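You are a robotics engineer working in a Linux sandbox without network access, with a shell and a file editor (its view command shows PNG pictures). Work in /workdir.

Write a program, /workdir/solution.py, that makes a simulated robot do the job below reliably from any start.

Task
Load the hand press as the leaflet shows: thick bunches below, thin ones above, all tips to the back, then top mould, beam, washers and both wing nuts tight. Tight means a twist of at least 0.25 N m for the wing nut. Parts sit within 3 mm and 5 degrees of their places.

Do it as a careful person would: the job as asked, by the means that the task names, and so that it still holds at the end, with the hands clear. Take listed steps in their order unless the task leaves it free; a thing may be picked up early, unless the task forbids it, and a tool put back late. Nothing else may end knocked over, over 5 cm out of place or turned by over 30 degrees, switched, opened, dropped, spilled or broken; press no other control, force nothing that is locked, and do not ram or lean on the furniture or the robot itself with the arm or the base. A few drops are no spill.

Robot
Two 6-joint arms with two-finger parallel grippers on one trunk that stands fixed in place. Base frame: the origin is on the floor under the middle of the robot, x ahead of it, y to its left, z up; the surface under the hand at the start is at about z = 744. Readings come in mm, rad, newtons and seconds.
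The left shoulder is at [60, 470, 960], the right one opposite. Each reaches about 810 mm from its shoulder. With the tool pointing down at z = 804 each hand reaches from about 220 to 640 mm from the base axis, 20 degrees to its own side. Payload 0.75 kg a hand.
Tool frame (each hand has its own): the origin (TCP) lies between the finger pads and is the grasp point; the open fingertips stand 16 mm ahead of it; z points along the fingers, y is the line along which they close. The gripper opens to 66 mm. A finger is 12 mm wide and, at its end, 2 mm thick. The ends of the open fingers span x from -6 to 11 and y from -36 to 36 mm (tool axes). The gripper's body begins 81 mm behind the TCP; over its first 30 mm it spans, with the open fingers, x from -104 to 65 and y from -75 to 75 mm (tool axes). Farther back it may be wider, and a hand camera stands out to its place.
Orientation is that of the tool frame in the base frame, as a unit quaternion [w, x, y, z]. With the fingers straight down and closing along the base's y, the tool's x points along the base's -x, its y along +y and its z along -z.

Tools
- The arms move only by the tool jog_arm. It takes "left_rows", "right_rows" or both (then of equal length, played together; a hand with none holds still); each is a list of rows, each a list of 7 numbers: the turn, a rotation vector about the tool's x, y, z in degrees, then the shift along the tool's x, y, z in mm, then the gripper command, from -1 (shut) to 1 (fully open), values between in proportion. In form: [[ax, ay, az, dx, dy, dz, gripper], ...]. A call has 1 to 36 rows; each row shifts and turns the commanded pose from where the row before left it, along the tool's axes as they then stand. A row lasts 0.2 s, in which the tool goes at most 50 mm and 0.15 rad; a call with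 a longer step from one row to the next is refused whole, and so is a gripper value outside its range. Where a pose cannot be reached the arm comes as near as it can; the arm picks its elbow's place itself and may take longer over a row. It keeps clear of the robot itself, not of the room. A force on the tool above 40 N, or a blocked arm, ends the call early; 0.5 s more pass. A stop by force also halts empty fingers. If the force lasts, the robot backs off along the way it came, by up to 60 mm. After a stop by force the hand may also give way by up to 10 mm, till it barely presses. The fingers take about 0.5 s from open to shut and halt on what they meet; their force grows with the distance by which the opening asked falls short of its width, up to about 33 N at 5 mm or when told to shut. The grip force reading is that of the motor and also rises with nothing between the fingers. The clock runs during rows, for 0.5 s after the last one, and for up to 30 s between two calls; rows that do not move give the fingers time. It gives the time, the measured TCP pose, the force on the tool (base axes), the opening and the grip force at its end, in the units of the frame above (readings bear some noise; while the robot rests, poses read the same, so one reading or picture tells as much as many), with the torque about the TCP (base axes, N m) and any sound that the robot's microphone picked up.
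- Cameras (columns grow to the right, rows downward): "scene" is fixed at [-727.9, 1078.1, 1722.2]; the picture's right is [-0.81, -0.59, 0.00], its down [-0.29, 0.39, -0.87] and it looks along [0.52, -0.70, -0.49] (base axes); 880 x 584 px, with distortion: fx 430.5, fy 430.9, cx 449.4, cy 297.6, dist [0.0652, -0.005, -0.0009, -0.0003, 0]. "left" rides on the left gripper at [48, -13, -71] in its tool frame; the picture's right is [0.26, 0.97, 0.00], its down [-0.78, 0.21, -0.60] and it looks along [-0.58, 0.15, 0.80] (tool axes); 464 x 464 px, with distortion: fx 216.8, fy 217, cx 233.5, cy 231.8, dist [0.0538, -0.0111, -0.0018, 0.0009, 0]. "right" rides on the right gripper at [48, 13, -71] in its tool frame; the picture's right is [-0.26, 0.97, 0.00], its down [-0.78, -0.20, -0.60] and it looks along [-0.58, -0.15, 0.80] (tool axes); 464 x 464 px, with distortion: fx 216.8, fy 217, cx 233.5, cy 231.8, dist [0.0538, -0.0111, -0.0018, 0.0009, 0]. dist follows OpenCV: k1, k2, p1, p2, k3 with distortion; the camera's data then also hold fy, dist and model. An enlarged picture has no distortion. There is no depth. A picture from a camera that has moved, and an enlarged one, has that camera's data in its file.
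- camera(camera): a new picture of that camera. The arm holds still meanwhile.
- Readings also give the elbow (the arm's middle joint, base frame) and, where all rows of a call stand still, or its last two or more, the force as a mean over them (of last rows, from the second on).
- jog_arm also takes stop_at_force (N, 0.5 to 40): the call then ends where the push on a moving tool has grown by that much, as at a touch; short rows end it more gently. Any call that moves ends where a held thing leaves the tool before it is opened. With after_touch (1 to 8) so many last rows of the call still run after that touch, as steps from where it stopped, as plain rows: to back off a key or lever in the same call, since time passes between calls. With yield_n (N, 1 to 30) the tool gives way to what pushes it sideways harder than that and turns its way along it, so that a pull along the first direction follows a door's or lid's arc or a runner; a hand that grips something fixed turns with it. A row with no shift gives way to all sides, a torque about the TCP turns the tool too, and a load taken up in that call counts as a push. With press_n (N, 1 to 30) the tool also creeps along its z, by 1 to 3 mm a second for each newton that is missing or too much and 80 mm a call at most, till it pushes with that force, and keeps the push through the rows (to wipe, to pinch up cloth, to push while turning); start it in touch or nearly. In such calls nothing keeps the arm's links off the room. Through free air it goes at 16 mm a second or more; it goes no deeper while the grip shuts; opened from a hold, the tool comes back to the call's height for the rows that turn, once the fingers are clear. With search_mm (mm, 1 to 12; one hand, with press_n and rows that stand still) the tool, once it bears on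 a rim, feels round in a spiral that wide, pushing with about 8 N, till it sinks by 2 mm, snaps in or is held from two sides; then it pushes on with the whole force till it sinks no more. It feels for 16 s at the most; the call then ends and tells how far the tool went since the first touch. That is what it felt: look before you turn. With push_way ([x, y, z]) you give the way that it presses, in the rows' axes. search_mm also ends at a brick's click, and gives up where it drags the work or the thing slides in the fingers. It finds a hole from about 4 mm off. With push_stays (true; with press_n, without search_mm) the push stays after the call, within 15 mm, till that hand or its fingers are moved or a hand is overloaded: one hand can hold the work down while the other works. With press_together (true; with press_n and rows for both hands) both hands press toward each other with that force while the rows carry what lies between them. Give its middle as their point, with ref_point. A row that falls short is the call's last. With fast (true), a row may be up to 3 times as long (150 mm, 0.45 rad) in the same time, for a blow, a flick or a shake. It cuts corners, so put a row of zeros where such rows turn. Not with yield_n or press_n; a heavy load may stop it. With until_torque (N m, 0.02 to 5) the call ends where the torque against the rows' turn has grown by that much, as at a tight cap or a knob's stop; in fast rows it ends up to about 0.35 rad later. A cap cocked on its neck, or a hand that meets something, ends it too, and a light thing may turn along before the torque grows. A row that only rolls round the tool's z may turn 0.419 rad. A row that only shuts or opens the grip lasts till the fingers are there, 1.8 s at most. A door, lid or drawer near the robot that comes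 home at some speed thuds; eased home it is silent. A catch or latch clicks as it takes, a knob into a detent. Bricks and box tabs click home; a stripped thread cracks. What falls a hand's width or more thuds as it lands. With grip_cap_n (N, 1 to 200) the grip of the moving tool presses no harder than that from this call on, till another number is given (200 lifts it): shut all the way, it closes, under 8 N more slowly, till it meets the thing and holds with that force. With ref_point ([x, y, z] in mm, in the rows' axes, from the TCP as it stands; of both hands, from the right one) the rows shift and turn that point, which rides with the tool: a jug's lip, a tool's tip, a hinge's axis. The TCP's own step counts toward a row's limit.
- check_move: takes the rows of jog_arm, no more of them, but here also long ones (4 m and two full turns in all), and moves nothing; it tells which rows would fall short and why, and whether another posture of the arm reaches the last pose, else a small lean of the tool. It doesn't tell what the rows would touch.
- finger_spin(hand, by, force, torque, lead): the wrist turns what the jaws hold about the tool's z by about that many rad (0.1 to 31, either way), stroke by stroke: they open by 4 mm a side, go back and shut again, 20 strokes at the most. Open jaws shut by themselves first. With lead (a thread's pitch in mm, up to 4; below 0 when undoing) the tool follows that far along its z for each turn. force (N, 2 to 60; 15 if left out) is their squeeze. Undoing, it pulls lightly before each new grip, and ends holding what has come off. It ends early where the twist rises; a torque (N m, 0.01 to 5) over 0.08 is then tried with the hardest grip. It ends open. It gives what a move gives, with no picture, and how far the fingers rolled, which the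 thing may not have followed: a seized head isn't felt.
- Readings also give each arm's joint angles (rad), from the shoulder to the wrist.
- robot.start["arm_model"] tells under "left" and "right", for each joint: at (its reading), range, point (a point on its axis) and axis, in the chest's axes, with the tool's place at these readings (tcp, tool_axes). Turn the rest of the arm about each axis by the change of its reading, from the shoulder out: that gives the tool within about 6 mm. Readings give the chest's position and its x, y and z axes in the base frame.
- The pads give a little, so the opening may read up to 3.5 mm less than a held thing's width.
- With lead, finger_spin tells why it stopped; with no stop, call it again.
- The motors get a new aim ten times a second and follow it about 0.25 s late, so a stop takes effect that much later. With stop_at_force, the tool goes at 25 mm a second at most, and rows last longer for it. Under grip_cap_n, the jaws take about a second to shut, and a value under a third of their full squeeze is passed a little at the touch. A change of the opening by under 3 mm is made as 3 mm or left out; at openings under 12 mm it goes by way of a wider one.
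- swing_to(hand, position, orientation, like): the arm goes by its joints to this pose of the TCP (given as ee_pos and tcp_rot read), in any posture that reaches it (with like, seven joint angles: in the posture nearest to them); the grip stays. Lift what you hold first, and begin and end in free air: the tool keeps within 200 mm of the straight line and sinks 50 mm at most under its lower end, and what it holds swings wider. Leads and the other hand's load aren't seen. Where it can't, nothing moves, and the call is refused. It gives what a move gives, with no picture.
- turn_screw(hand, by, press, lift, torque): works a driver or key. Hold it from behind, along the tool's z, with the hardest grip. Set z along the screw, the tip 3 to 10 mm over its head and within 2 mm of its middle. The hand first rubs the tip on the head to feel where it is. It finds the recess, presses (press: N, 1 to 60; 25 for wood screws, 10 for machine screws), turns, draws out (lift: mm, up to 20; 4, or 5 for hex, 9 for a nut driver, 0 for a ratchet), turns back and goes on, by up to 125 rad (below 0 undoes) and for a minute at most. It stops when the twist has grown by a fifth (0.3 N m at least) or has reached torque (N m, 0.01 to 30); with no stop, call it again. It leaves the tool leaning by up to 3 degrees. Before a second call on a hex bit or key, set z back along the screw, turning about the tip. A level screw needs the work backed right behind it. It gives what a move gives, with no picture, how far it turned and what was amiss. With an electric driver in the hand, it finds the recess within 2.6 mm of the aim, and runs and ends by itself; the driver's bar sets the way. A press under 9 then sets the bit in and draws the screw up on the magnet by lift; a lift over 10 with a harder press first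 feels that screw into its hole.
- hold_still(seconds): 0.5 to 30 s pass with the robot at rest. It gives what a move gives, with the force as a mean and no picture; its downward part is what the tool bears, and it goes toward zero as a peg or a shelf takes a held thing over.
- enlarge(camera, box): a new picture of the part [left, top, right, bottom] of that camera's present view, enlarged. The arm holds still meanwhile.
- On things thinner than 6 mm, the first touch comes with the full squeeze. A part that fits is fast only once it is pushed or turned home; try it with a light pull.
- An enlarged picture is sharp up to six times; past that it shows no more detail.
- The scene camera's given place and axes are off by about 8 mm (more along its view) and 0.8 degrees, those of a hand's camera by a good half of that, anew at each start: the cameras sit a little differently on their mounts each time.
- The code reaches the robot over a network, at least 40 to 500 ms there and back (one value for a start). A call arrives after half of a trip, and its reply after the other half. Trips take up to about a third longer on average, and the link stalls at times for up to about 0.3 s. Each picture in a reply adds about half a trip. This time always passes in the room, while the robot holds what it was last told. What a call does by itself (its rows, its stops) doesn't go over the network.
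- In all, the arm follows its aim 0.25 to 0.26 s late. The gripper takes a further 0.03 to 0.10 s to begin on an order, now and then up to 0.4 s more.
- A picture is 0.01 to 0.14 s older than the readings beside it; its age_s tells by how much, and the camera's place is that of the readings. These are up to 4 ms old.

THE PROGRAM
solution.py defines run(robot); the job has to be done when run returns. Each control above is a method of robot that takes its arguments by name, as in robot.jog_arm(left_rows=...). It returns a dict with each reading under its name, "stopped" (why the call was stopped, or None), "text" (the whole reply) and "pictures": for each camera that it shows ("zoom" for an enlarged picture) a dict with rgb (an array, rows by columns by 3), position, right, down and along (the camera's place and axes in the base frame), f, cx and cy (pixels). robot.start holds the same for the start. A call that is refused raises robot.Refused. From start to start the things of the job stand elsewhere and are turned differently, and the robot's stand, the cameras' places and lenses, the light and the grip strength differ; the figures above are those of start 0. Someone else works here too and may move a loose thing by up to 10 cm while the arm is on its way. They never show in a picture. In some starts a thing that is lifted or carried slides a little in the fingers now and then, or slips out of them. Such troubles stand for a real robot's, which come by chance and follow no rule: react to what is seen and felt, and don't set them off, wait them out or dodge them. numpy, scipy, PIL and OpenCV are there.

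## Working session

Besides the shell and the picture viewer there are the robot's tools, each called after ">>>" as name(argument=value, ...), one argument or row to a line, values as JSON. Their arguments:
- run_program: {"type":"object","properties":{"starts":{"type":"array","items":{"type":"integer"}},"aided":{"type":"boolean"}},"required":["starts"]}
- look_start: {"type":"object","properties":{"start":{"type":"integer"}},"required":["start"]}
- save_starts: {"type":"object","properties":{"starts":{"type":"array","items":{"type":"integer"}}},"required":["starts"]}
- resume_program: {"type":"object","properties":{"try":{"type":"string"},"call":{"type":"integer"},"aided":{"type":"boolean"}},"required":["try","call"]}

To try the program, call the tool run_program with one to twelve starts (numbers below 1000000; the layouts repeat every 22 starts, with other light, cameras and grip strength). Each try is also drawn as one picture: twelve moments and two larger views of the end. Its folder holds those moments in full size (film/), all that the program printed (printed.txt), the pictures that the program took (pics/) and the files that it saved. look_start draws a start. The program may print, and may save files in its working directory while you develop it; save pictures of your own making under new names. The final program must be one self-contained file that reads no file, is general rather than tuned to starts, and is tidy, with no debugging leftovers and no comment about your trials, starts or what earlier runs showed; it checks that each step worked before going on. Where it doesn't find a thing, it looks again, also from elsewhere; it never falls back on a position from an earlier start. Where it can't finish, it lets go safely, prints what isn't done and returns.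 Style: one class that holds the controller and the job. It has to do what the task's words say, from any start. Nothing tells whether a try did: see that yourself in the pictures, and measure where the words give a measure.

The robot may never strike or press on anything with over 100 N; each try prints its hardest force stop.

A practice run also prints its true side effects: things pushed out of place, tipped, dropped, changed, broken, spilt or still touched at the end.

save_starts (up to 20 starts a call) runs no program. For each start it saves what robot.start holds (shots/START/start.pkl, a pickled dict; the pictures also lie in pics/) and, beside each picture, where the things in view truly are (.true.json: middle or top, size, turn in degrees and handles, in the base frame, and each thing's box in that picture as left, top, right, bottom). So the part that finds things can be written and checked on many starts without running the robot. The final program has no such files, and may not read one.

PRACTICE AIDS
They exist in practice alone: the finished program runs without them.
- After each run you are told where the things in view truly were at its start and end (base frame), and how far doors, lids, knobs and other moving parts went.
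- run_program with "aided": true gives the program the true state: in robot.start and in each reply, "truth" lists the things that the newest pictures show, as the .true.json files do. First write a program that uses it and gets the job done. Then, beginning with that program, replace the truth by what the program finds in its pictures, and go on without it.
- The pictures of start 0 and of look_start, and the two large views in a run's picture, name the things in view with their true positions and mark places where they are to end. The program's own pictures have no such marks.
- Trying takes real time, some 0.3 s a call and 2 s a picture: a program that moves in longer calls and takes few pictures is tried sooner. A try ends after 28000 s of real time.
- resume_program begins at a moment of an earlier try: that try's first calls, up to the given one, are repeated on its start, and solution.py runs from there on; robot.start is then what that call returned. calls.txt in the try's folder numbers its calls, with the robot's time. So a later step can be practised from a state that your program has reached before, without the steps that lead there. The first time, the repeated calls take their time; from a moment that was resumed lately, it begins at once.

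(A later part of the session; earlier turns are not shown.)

View /workdir/runs/061_start83/film.png

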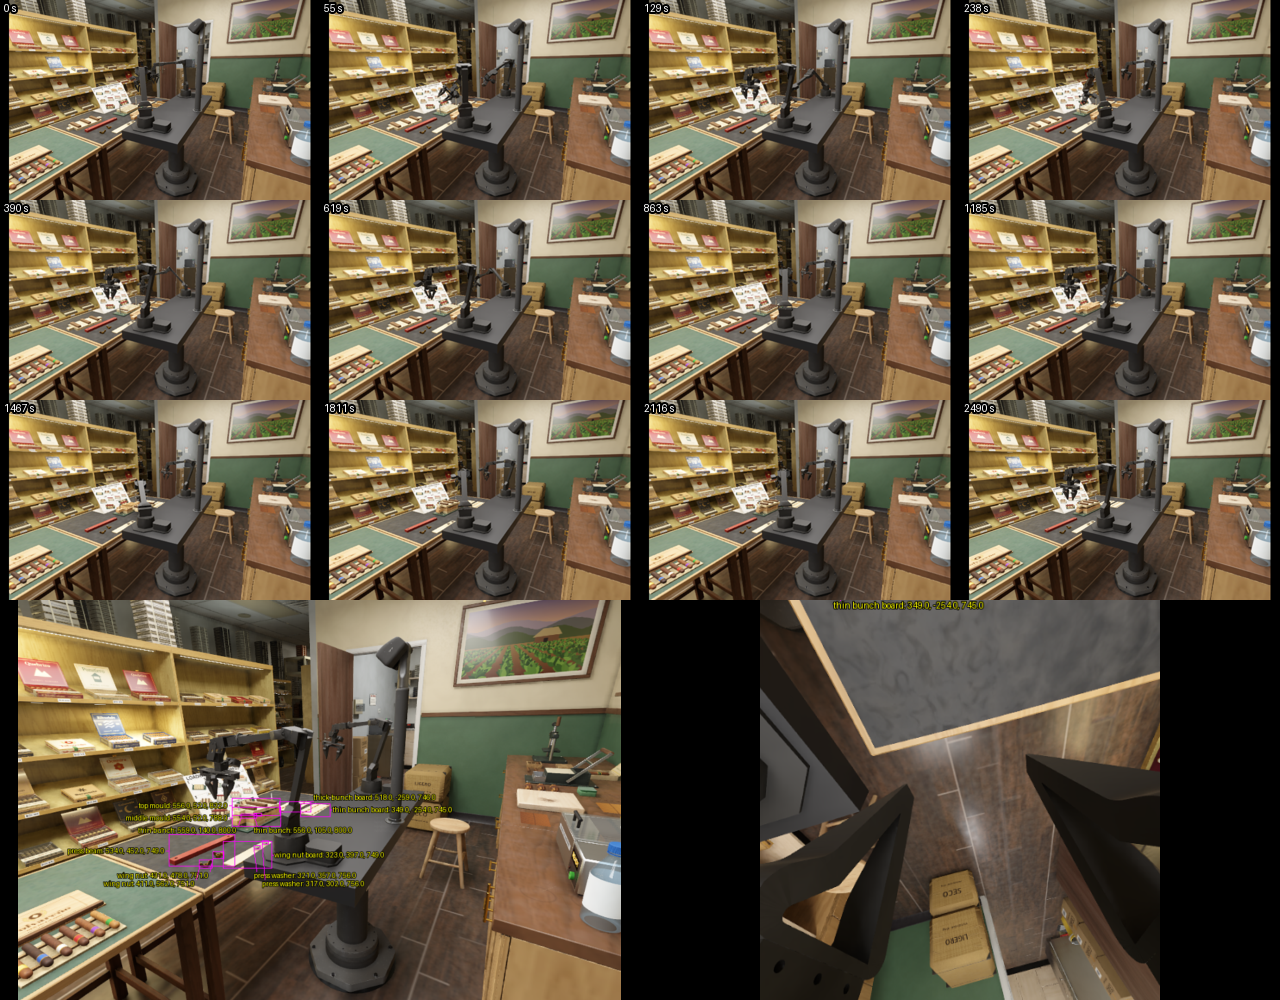

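```bash
cd /workdir/dev; ./lg 061_start83 "MARK|SEAT|TROUBLE" | head -40;  ./lg 061_start83 | awk '/MARK 13/{f=1} f' | head -50; cat q2.py
```

```text
[32] MARK 0
[78] SEAT thick bunch 0.74 61 4.65 [-0.2 0.1 1.5 48.4 3.7 -2.9]
[78] TROUBLE the thick bunch is not in its place
[95] TROUBLE stopped in row 5 (left hand): the held thing left the tool
[135] SEAT thick bunch 0.92 35 0.36 [-0.7 -1.2 -0.8 17 -1.5 -6]
[135] MARK 1
[183] SEAT thick bunch 0.89 65 1.23 [0.5 -0.9 0.7 3.9 -37.9 -2.1]
[183] MARK 2
[231] SEAT thick bunch 0.9 61 1.17 [0.5 -0.7 0.7 5 -30.6 -1.8]
[231] MARK 3
[258] SEAT thick bunch 0.93 66 0.91 [-0.3 -0.8 0.4 7.4 5.6 -0.6]
[258] MARK 4
[283] SEAT thick bunch 0.91 61 0.91 [0.2 -0.4 0.5 6.6 9.1 -1.4]
[283] MARK 5
[333] SEAT thick bunch 0.89 58 0.93 [0.6 0.3 0.2 11.1 -5.3 2.8]
[333] MARK 6
[369] SEAT middle mould 0.94 285 0.04 [-1 -1.2 -0.4 -2.1 2.2 0.6]
[369] MARK 7
[414] SEAT thin bunch 0.94 59 0.25 [-1.4 -1.2 0 4.2 13.8 -1.2]
[414] MARK 8
[461] SEAT thin bunch 1.0 82 0.78 [-0.7 -1.6 0.5 2.7 -17.2 0.2]
[461] MARK 9
[488] SEAT thin bunch 0.77 41 2.5 [-0.8 -2 0.8 -24.9 -14.5 -1.6]
[488] MARK 10
[514] SEAT thin bunch 1.0 65 1.48 [-1.1 -1.3 1.3 -2.6 -5.7 -1.1]
[514] MARK 11
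[540] SEAT thin bunch 1.08 40 0.47 [0.4 -1.5 -1.8 35.3 -8.5 20.3]
[540] MARK 12
[567] SEAT thin bunch 0.97 68 0.81 [-1.1 -1.7 0.5 4.8 -1.8 -0.6]
[567] MARK 13
[628] SEAT top mould 0.96 190 24.7 [-0.6 0.5 13.4 -15.9 73.3 2]
[628] TROUBLE the top mould is not in its place
[659] SEAT top mould 0.95 188 24.2 [-0.6 0.5 12.9 -13.4 73.6 1.7]
[659] TROUBLE the top mould is not in its place
[693] SEAT top mould 0.55 114 20.92 [0.6 0 11.8 -6.7 60 -8.3]
[693] TROUBLE the top mould is not in its place
[722] SEAT top mould 0.93 214 25.2 [-0.8 1.1 13.2 -10.3 78.6 8.4]
[722] TROUBLE the top mould is not in its place
[753] SEAT top mould 0.96 182 24.45 [-0.1 0.7 13.2 -11.7 73.5 -1.2]
[753] TROUBLE the top mould is not in its place
[567] MARK 13
[571] inspect top mould 1.0 168 [1.08 0.32 0.04] 25.54
[571] plan left 75.32 False [0 -1.32 39.52] [684.1 502.7 738.5 81.8 -0.9 -2]
[574] hover 0.98 56 [-0.54 -0.74 -0.06] [-21 -0.01]
[578] at grasp [0.56 0.73 0.69 0 0 0]
[579] shut 25.8 33.0
[579] tow 36
[585] at put 0 [-1 -0.1 0.6 -3.8 4.2 -1.3] [-21.23 0.23]
[590] inspect top mould 1.0 172 [-0.01 0.06 0.04] 0.0
[590] plan left 27.21 True [0 -25.85 39.04] [355.7 32.4 738.5 -92.7 -0.5 -0.5]
[594] hover 0.95 63 [0.63 0.78 0.05] [-49.22 0.07]
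[597] at grasp [-0.17 0.72 -0.96 0 0 0]
[598] shut 25.8 33.0
[604] hold 0.94 158 [-0.5 -0.7 -0.5 4.4 -5.6 -1.8]
[608] over [-0.4 -0.3 3 -0.1 -2.4 -4.2]
[609] lower 127.0 [0.6 -0.9 129.8 -3.5 -6.9 -0.4] [-0.1, -1.5, 1.4]
[610] lower 124.0 [-0.5 -0.1 121.7 0.4 2.2 2.1] [-7.4, 11.6, -2.2]
[611] lower 109.0 [-0.1 -0.8 109.2 1.1 2 1.6] [-2.6, 1.8, 1.6]
[612] lower 95.5 [-0.2 0 95.4 3.2 2 2.7] [0.1, -1.0, 1.0]
[613] lower 78.0 [0.3 -0.4 77.8 6.9 -1.6 -2] [1.5, -5.4, 0.8]
[614] lower 59.5 [2 -1.5 77.2 6.8 -20.8 -3.5] [-10.8, 9.1, 14.9]
[615] shaken
[616] lower 59.5 [2.8 -1.5 75.9 23.7 -33 -18.1] [-7.6, 4.6, 12.2]
[617] shaken
[618] lower 59.5 [2.9 -1.2 75.1 29.4 -31.5 -24.3] [-5.3, 3.3, 11.5]
[619] shaken
[620] lower 59.5 [3.1 -1.2 74.4 35.6 -33.1 -32.7] [-3.0, 2.9, 9.0]
[621] shaken
[622] lower 59.5 [4.4 -1.5 74.4 33.8 -29.9 -31.8] [-3.3, 3.3, 10.1]
[624] shaken
[624] at put 0 [4.1 -1.1 11.9 48 -30.4 -44.3] [-50.14 3.1]
[628] SEAT top mould 0.96 190 24.7 [-0.6 0.5 13.4 -15.9 73.3 2]
[628] TROUBLE the top mould is not in its place
[635] inspect top mould 0.98 287 [-0.15 -0.14 1.71] 56.83
[635] plan left 24.54 True [0 -21.57 29.15] [549.7 61.2 815.6 -92.6 10.6 -70.6]
[638] hover 0.9 45 [-0.14 0.62 -1] [62.13 -4.07]
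[641] at grasp [-0.81 -0.4 -0.42 0 0 -0]
[642] shut 25.6 33.6
[644] lower 59.5 [1.7 -1.2 76.9 36 -36 -11.1] [-9.6, 4.2, 12.7]
[645] shaken
[646] lower 59.5 [2.1 -1.2 76.5 42.8 -41.2 -12.4] [-5.7, -0.5, 10.6]
[647] shaken
[648] lower 59.5 [3 -0.9 75.8 48.1 -42.9 -19.8] [-4.8, 4.6, 9.8]
[649] shaken
[650] lower 59.5 [3.6 -0.7 74.7 45.3 -42.2 -18.5] [-2.9, 4.0, 9.0]
[652] shaken
[653] lower 59.5 [4.1 -0.5 74.6 50.4 -36.9 -25.8] [-1.9, 1.5, 8.5]
[655] shaken
[655] at put 0 [3.7 -0.6 12.1 62.8 -32.7 -41.9] [64.39 -3.72]
[659] SEAT top mould 0.95 188 24.2 [-0.6 0.5 12.9 -13.4 73.6 1.7]
from off import *
L=load(sys.argv[1]); ns=list(map(int,sys.argv[2:])); V={v.n:v for v in L['views']}
I=[cv2.resize(V[max(k for k in V if k<=n)].rgb[...,::-1],(480,480)) for n in ns]
while len(I)%3: I.append(0*I[0])
cv2.imwrite('/tmp/a.png',np.vstack([np.hstack(I[k:k+3]) for k in range(0,len(I),3)]))
```

```bash
cd /workdir/dev; ./lr 061_start83 514 567; ./py q2.py 061_start83 513 514 539 540 566 567 627 628 635
```

```text
[514] SEAT thin bunch 1.0 65 1.48 [-1.1 -1.3 1.3 -2.6 -5.7 -1.1]
[514] MARK 11
[521] inspect thin bunch 0.67 93 [-0.91 0.93 0.12] 52.48
[521] plan right 24.48 True [0 -2.9 14.08] [348.2 -230.9 753.8 -92.6 2.3 -1.6]
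[524] hover 0.86 36 [0.99 0.09 1.61] [-41.67 0.31]
[526] at grasp [0.27 -0.53 0.35 0 0 -0]
[527] shut 15.7 5.6
[532] hold 1.01 83 [1.1 0.8 0.4 -8.9 8.2 4.5]
[536] at put 10 [-1.4 0.4 9.1 -1.5 -52.3 2.7] [-42.34 19.47]
[540] SEAT thin bunch 1.08 40 0.47 [0.4 -1.5 -1.8 35.3 -8.5 20.3]
[540] MARK 12
[546] inspect thin bunch 0.94 130 [1.05 1.57 -1.03] 38.79
[546] plan right 36.56 True [0 -18.28 14.32] [233.1 -351 746.4 -179.4 18.7 -0.6]
[549] hover 0.86 42 [-0.11 -0.09 -0.42] [-27.21 -11.26]
[552] at grasp [0.65 0.5 -0.44 0 0 0]
[553] shut 16.2 3.1
[559] hold 1.04 84 [-0.1 1.1 0.2 -7.6 2.6 11.2]
[563] at put 8 [-1.6 0.1 8.1 -6.9 -50.3 1.3] [-30.71 9.01]
[567] SEAT thin bunch 0.97 68 0.81 [-1.1 -1.7 0.5 4.8 -1.8 -0.6]
[567] MARK 13
```

View /tmp/a.png

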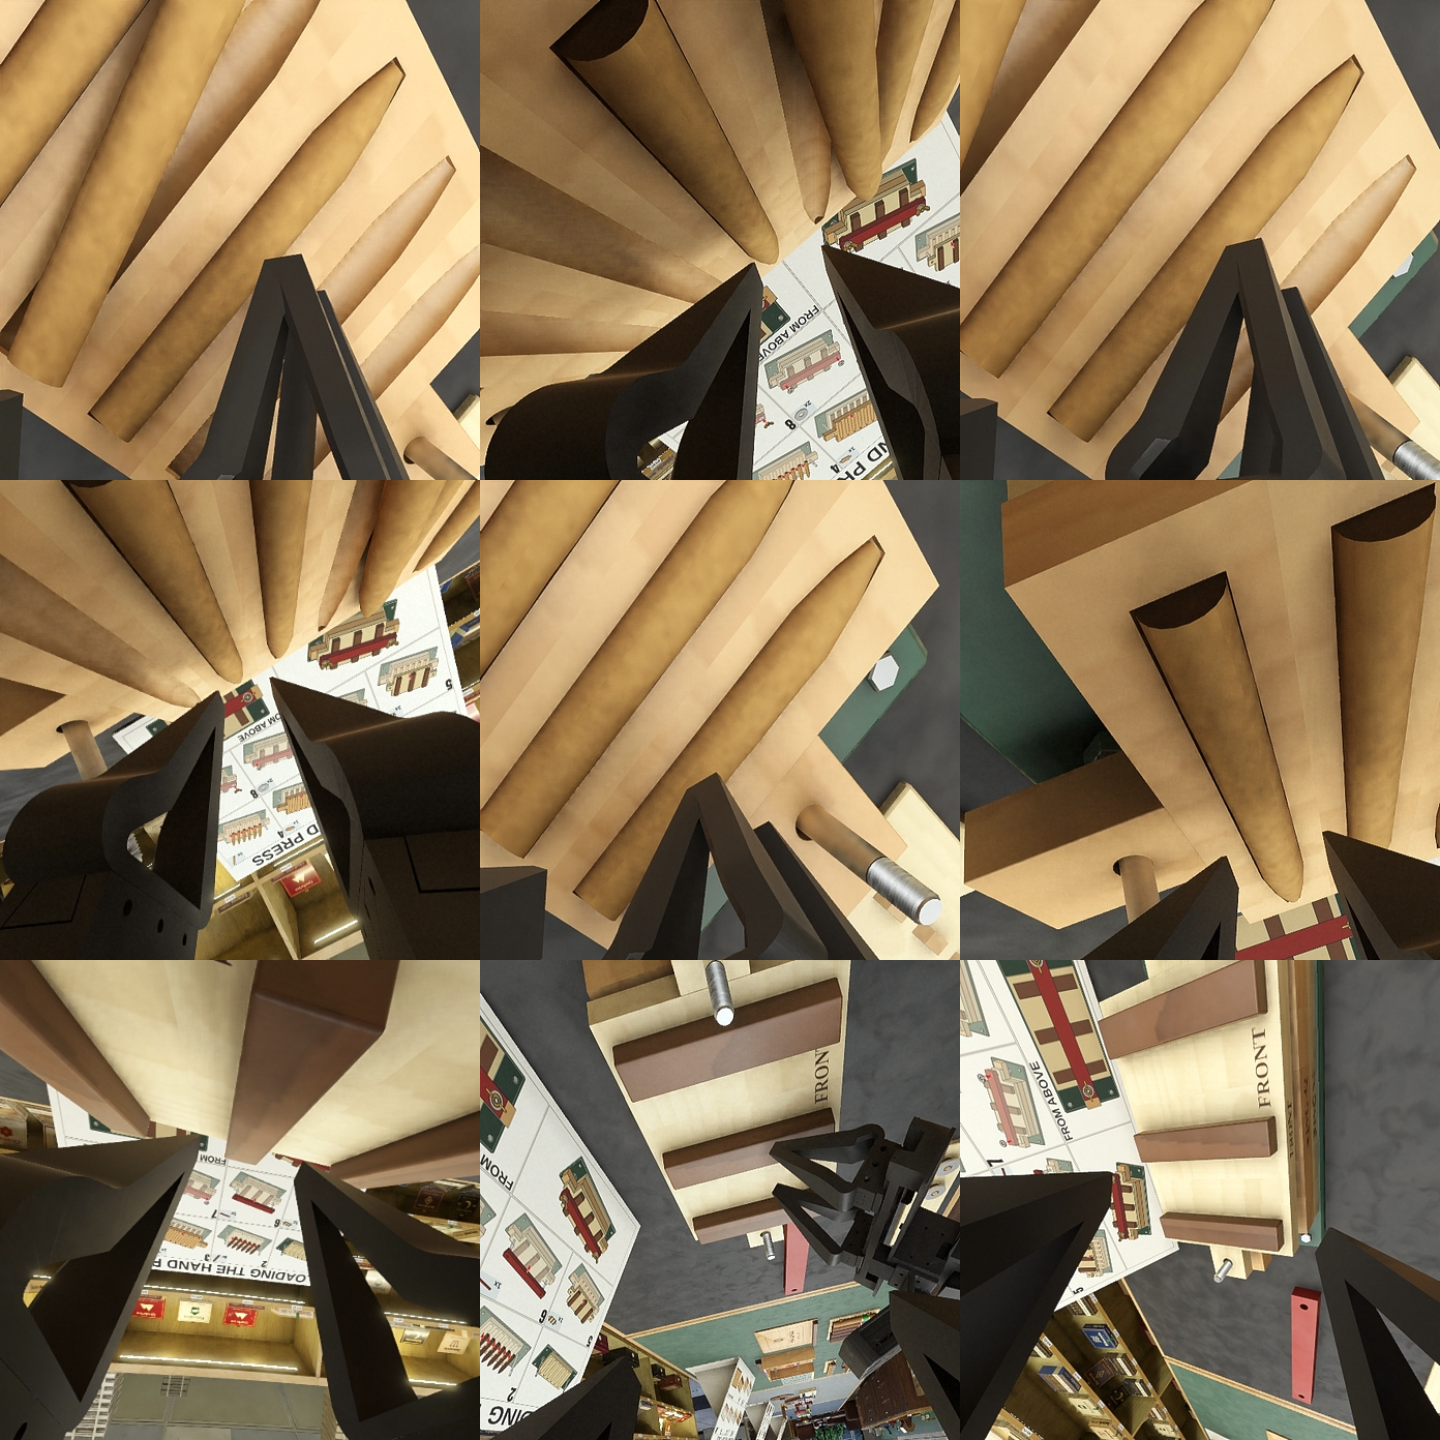

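```bash
cd /workdir/dev; ./lr 061_start83 461 514; ./py q2.py 061_start83 479 480 487 488 505 506; cat parts/40_fit.py
```

```text
[461] SEAT thin bunch 1.0 82 0.78 [-0.7 -1.6 0.5 2.7 -17.2 0.2]
[461] MARK 9
[467] inspect thin bunch 0.94 131 [1.1 0.61 -0.02] 52.74
[467] plan right 40.66 True [0 -19.9 14.08] [351.6 -159.5 754.2 87.5 0.5 -0]
[470] hover 0.94 45 [-0.38 0.13 1.01] [-41.89 0.06]
[472] at grasp [-0.1 -0.17 0.55 0 0 -0]
[473] shut 15.7 6.9
[481] hold 1.05 83 [0.1 0 0.5 1.7 9.1 2.2]
[484] at put 10 [-1.6 0.9 11.2 3.3 -48.3 6.2] [-38.28 30.24]
[488] SEAT thin bunch 0.77 41 2.5 [-0.8 -2 0.8 -24.9 -14.5 -1.6]
[488] MARK 10
[495] inspect thin bunch 0.9 125 [-0.94 0.41 0.48] 52.37
[495] plan right 30.23 True [0 -2.9 14.08] [349.6 -195.5 754.3 -92.6 1.2 1.8]
[498] hover 0.9 36 [-0.87 0.34 1.02] [-41.56 -0.06]
[500] at grasp [-0.39 -0.53 -0.44 0 0 0]
[501] shut 15.7 6.8
[506] hold 1.08 91 [-0.8 0.5 1.1 -2 -1 5.3]
[510] at put 10 [-1 -0.4 9.4 -3.5 -51.1 0.4] [-38.26 29.6]
[514] SEAT thin bunch 1.0 65 1.48 [-1.1 -1.3 1.3 -2.6 -5.7 -1.1]
[514] MARK 11

    # ------------------------------------------------------------------ fitting edges

    @staticmethod
    def hidden(points, eye, solids):
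        """Which points are hidden from the eye by one of the solids."""
        hidden = np.zeros(len(points), bool)
        for body in solids:
            near = points @ body.planes[:, :3].T + body.planes[:, 3] + 0.4
            far = body.planes[:, :3] @ eye + body.planes[:, 3] + 0.4
            doubtful = ~np.any((near > 0) & (far > 0), 1)
            if doubtful.any():
                near = near[doubtful]
                share = near / (near - far + 1e-9)
                hidden[doubtful] |= np.where(near > 0, share, 0).max(1) < np.where(far > 0, share, 1).min(1)
        return hidden

    def shown_edges(self, view, thing, pose):
        """The edge samples that a view can show: their places, pixels and outward normals."""
        edges = thing.shape.edges
        points = apply(pose, edges[:, :3])
        along, walls = edges[:, 3:6] @ pose[:3, :3].T, edges[:, 6:9] @ pose[:3, :3].T
        to_eye = view.pose[:3, 3] - points
        points = points + edges[:, 9:] * unit(np.cross(along, to_eye))
        pixels = self.project(view, points)
        normals = unit(self.project(view, points + 0.1 * along) - pixels)[:, ::-1] * [-1, 1]
        face = np.sum(to_eye * walls, 1) <= 0
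        wall = np.sum(to_eye * np.cross(walls, along), 1) > 0
        width = np.abs(np.sum((self.project(view, points + walls) - pixels) * normals, 1))
        normals[~face] *= -1
        shown = (face ^ wall) | (face & wall & (width > 3.5 * view.blur) & (not thing.matt))
        shown &= sample(view.free, pixels[None], cv2.INTER_NEAREST)[0] > 0
        shown[shown] = ~self.hidden(points[shown], view.pose[:3, 3], view.blockers
                                    + placed(thing.shape.solids, pose) + thing.screens)
        return points[shown], pixels[shown], normals[shown]

    def probe(self, view, thing, pose, reach):
        """The picture's contrast across each shown edge, and how the edge moves with the pose."""
        points, pixels, normals = self.shown_edges(view, thing, pose)
        if len(points) < 6:
            return None
        scale = view.focal[0] / np.median((points - view.pose[:3, 3]) @ view.pose[:3, 2])
        span = max(2 * view.blur, reach * scale)
        steps = np.arange(-span - 3 * view.blur, span + 3.1 * view.blur, 0.5 * view.blur)
        line = pixels[:, None] + steps[:, None] * normals[:, None]
        aside = 2 * view.blur * normals[:, None, ::-1] * [-1, 1]
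        profile = np.abs(sum(sample(view.light, line + k * aside, cv2.INTER_CUBIC) for k in (-1, 0, 1))) / 3
        shade = 128 * profile / np.sqrt(profile.mean(1, keepdims=True) + 0.01)
        change, trust = shade[:, 6:-3] - shade[:, 3:-6], sample(view.free, line[:, 4:-5]).astype(float)
        if thing.matt:
            tint = np.log(profile + 0.001) @ thing.shape.tint / 2
            inner, outer, own = tint[:, :-9], tint[:, 9:], np.percentile(tint[:, steps < 0], 80)
            trust *= np.clip((inner - outer) / 0.35, 0, 1) * np.clip(2 - (own - inner) / 0.35, 0, 1)
            change = 3 * change - 2 * change.mean(2, keepdims=True)
        shifts = self.project(view, points[:, None] + 0.1 * np.eye(3)) - pixels[:, None]
        slopes = 10 * np.sum(shifts * normals[:, None], 2)
        return Record(rise=norm(change), trust=trust, steps=(steps[9:] + steps[:-9]) / 2, span=span, scale=scale,
                      slopes=np.hstack([slopes, np.cross(points - pose[:3, 3], slopes)]))

    @staticmethod
    def nearest_edges(probe):
        """How far from each sample the picture has an edge, and whether it has one."""
        rise, steps, inner, trust = probe.rise, probe.steps, probe.rise[:, 1:-1], probe.trust[:, 1:-1]
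        peaks = (inner >= rise[:, :-2]) & (inner >= rise[:, 2:]) & (inner > 9) & (trust > 0.3)
        best = 1 + np.argmax(peaks * trust * np.sqrt(inner) * np.exp(-(steps[1:-1] / probe.span) ** 2 / 2), 1)
        before, top, after = (rise[np.arange(len(best)), best + k] for k in (-1, 0, 1))
        fine = (steps[1] - steps[0]) / 2 * (before - after) / np.minimum(before - 2 * top + after, -1e-3)
        return np.where(peaks.any(1), steps[best] + fine, 0), peaks.any(1)

    def search(self, thing, pose, views, spread, reach=20):
        """The step from a rough pose, in units of its spread, after which most edges meet contrast."""
        probes = [probe for view in views if (probe := self.probe(view, thing, pose, reach))]
        if not probes:
            return np.zeros(6)
        steps, dice = np.linspace(-reach, reach, 81), np.random.default_rng(0)
        merit = np.array([np.interp(steps * p.scale, p.steps, row) for p in probes
                          for row in p.trust / (1 + (25 / (p.rise + 1e-3)) ** 2)])
        chosen = dice.permutation(len(merit))[:600]
        merit, slopes = merit[chosen], np.vstack([p.slopes / p.scale for p in probes])[chosen] @ spread * 40 / reach
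        best = np.zeros((1, 6))
        for share in (1, 0.5, 0.25, 0.12, 0.06):
            tries = dice.normal(best[dice.integers(len(best), size=700)], share)
            soft = cv2.GaussianBlur(merit, (0, 1), 3 * share) - 0.5 * cv2.GaussianBlur(merit, (0, 1), 10)
            columns = np.clip(tries @ slopes.T + 40.5, 0, 80).astype(int)
            best = tries[np.argsort(-soft[np.arange(len(soft)), columns].sum(1))[:15]]
        return best[0]

    def edge_terms(self, view, thing, pose, reach):
        """The normal equations that one view gives for a thing's pose, and how many edges it met."""
        probe = self.probe(view, thing, pose, reach)
        if not probe:
            return Record(stiff=np.zeros((6, 6)), pull=np.zeros(6), met=0, shown=0)
        miss, found = self.nearest_edges(probe)
        weight = found / (1 + (2.5 * miss / probe.span) ** 2) / (0.5 + 0.2 * probe.scale) ** 2
        return Record(stiff=probe.slopes.T * weight @ probe.slopes, pull=probe.slopes.T * weight @ miss,
                      met=np.sum(found & (np.abs(miss) < probe.span / 2)), shown=len(miss))

    def fit(self, thing, pose, views, spread, reaches=(3, 2, 1, 1), first=np.zeros(6)):
        """Moves a pose till a thing's edges lie on those in the views.

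        `spread` says how far the pose may be off. The result holds the pose, the share of the
        shown edges that were met, their number, and a merit by which fits compare.
        """
        state = np.r_[first, np.zeros(6 * len(views))]
        for reach in reaches:
            stiff, pull, met, shown = np.eye(len(state)), -state, 0, 0
            for k, view in enumerate(views):
                link = spread @ np.eye(6, len(state))
                ray = pose[:3, 3] - view.pose[:3, 3]
                link[:, 6 * k + 6:6 * k + 12] = lever(ray) * VIEW_SPREAD
                link[:3, 6 * k + 6:6 * k + 9] += RANGE_SPREAD * np.outer(ray, unit(ray))
                terms = self.edge_terms(view, thing, moved(pose, *np.split(link @ state, 2)), reach)
                stiff, pull = stiff + link.T @ terms.stiff @ link, pull + link.T @ terms.pull
                met, shown = met + terms.met, shown + terms.shown
            state += np.linalg.solve(stiff, pull)
        return Record(pose=moved(pose, *np.split(spread @ state[:6], 2)), share=met / max(shown, 1), met=met,
                      merit=met - 2 * (shown - met))

    def anchor(self, view):
        """Lines a view up on the press and what is stacked on it."""
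        spread, start, state = 4 * VIEW_SPREAD, view.pose, np.zeros(6)
        stack = [thing for thing in self.of_kind(*LAYERS) if thing.done]
        for thing in stack:
            thing.screens = self.obstacles([thing])
        for reach in (3, 2, 1, 1):
            stiff, pull = np.diag(spread ** -2), -state / spread ** 2
            for thing in stack:
                terms = self.edge_terms(view, thing, thing.pose, reach)
                link = -lever(thing.pose[:3, 3] - start[:3, 3])
                stiff, pull = stiff + link.T @ terms.stiff @ link, pull + link.T @ terms.pull
            state += np.linalg.solve(stiff, pull)
            view.pose = moved(start, *np.split(state, 2))

    def best_fit(self, thing, poses, views, spread, reach=12):
        """The best fit at or near any of some rough poses."""
        starts = [(poses[0], np.zeros(6)), *((pose, self.search(thing, pose, views, spread, reach)) for pose in poses)]
        fits = [self.fit(thing, pose, views, spread, first=first) for pose, first in starts]
        return max(fits, key=lambda fit: fit.merit)
```

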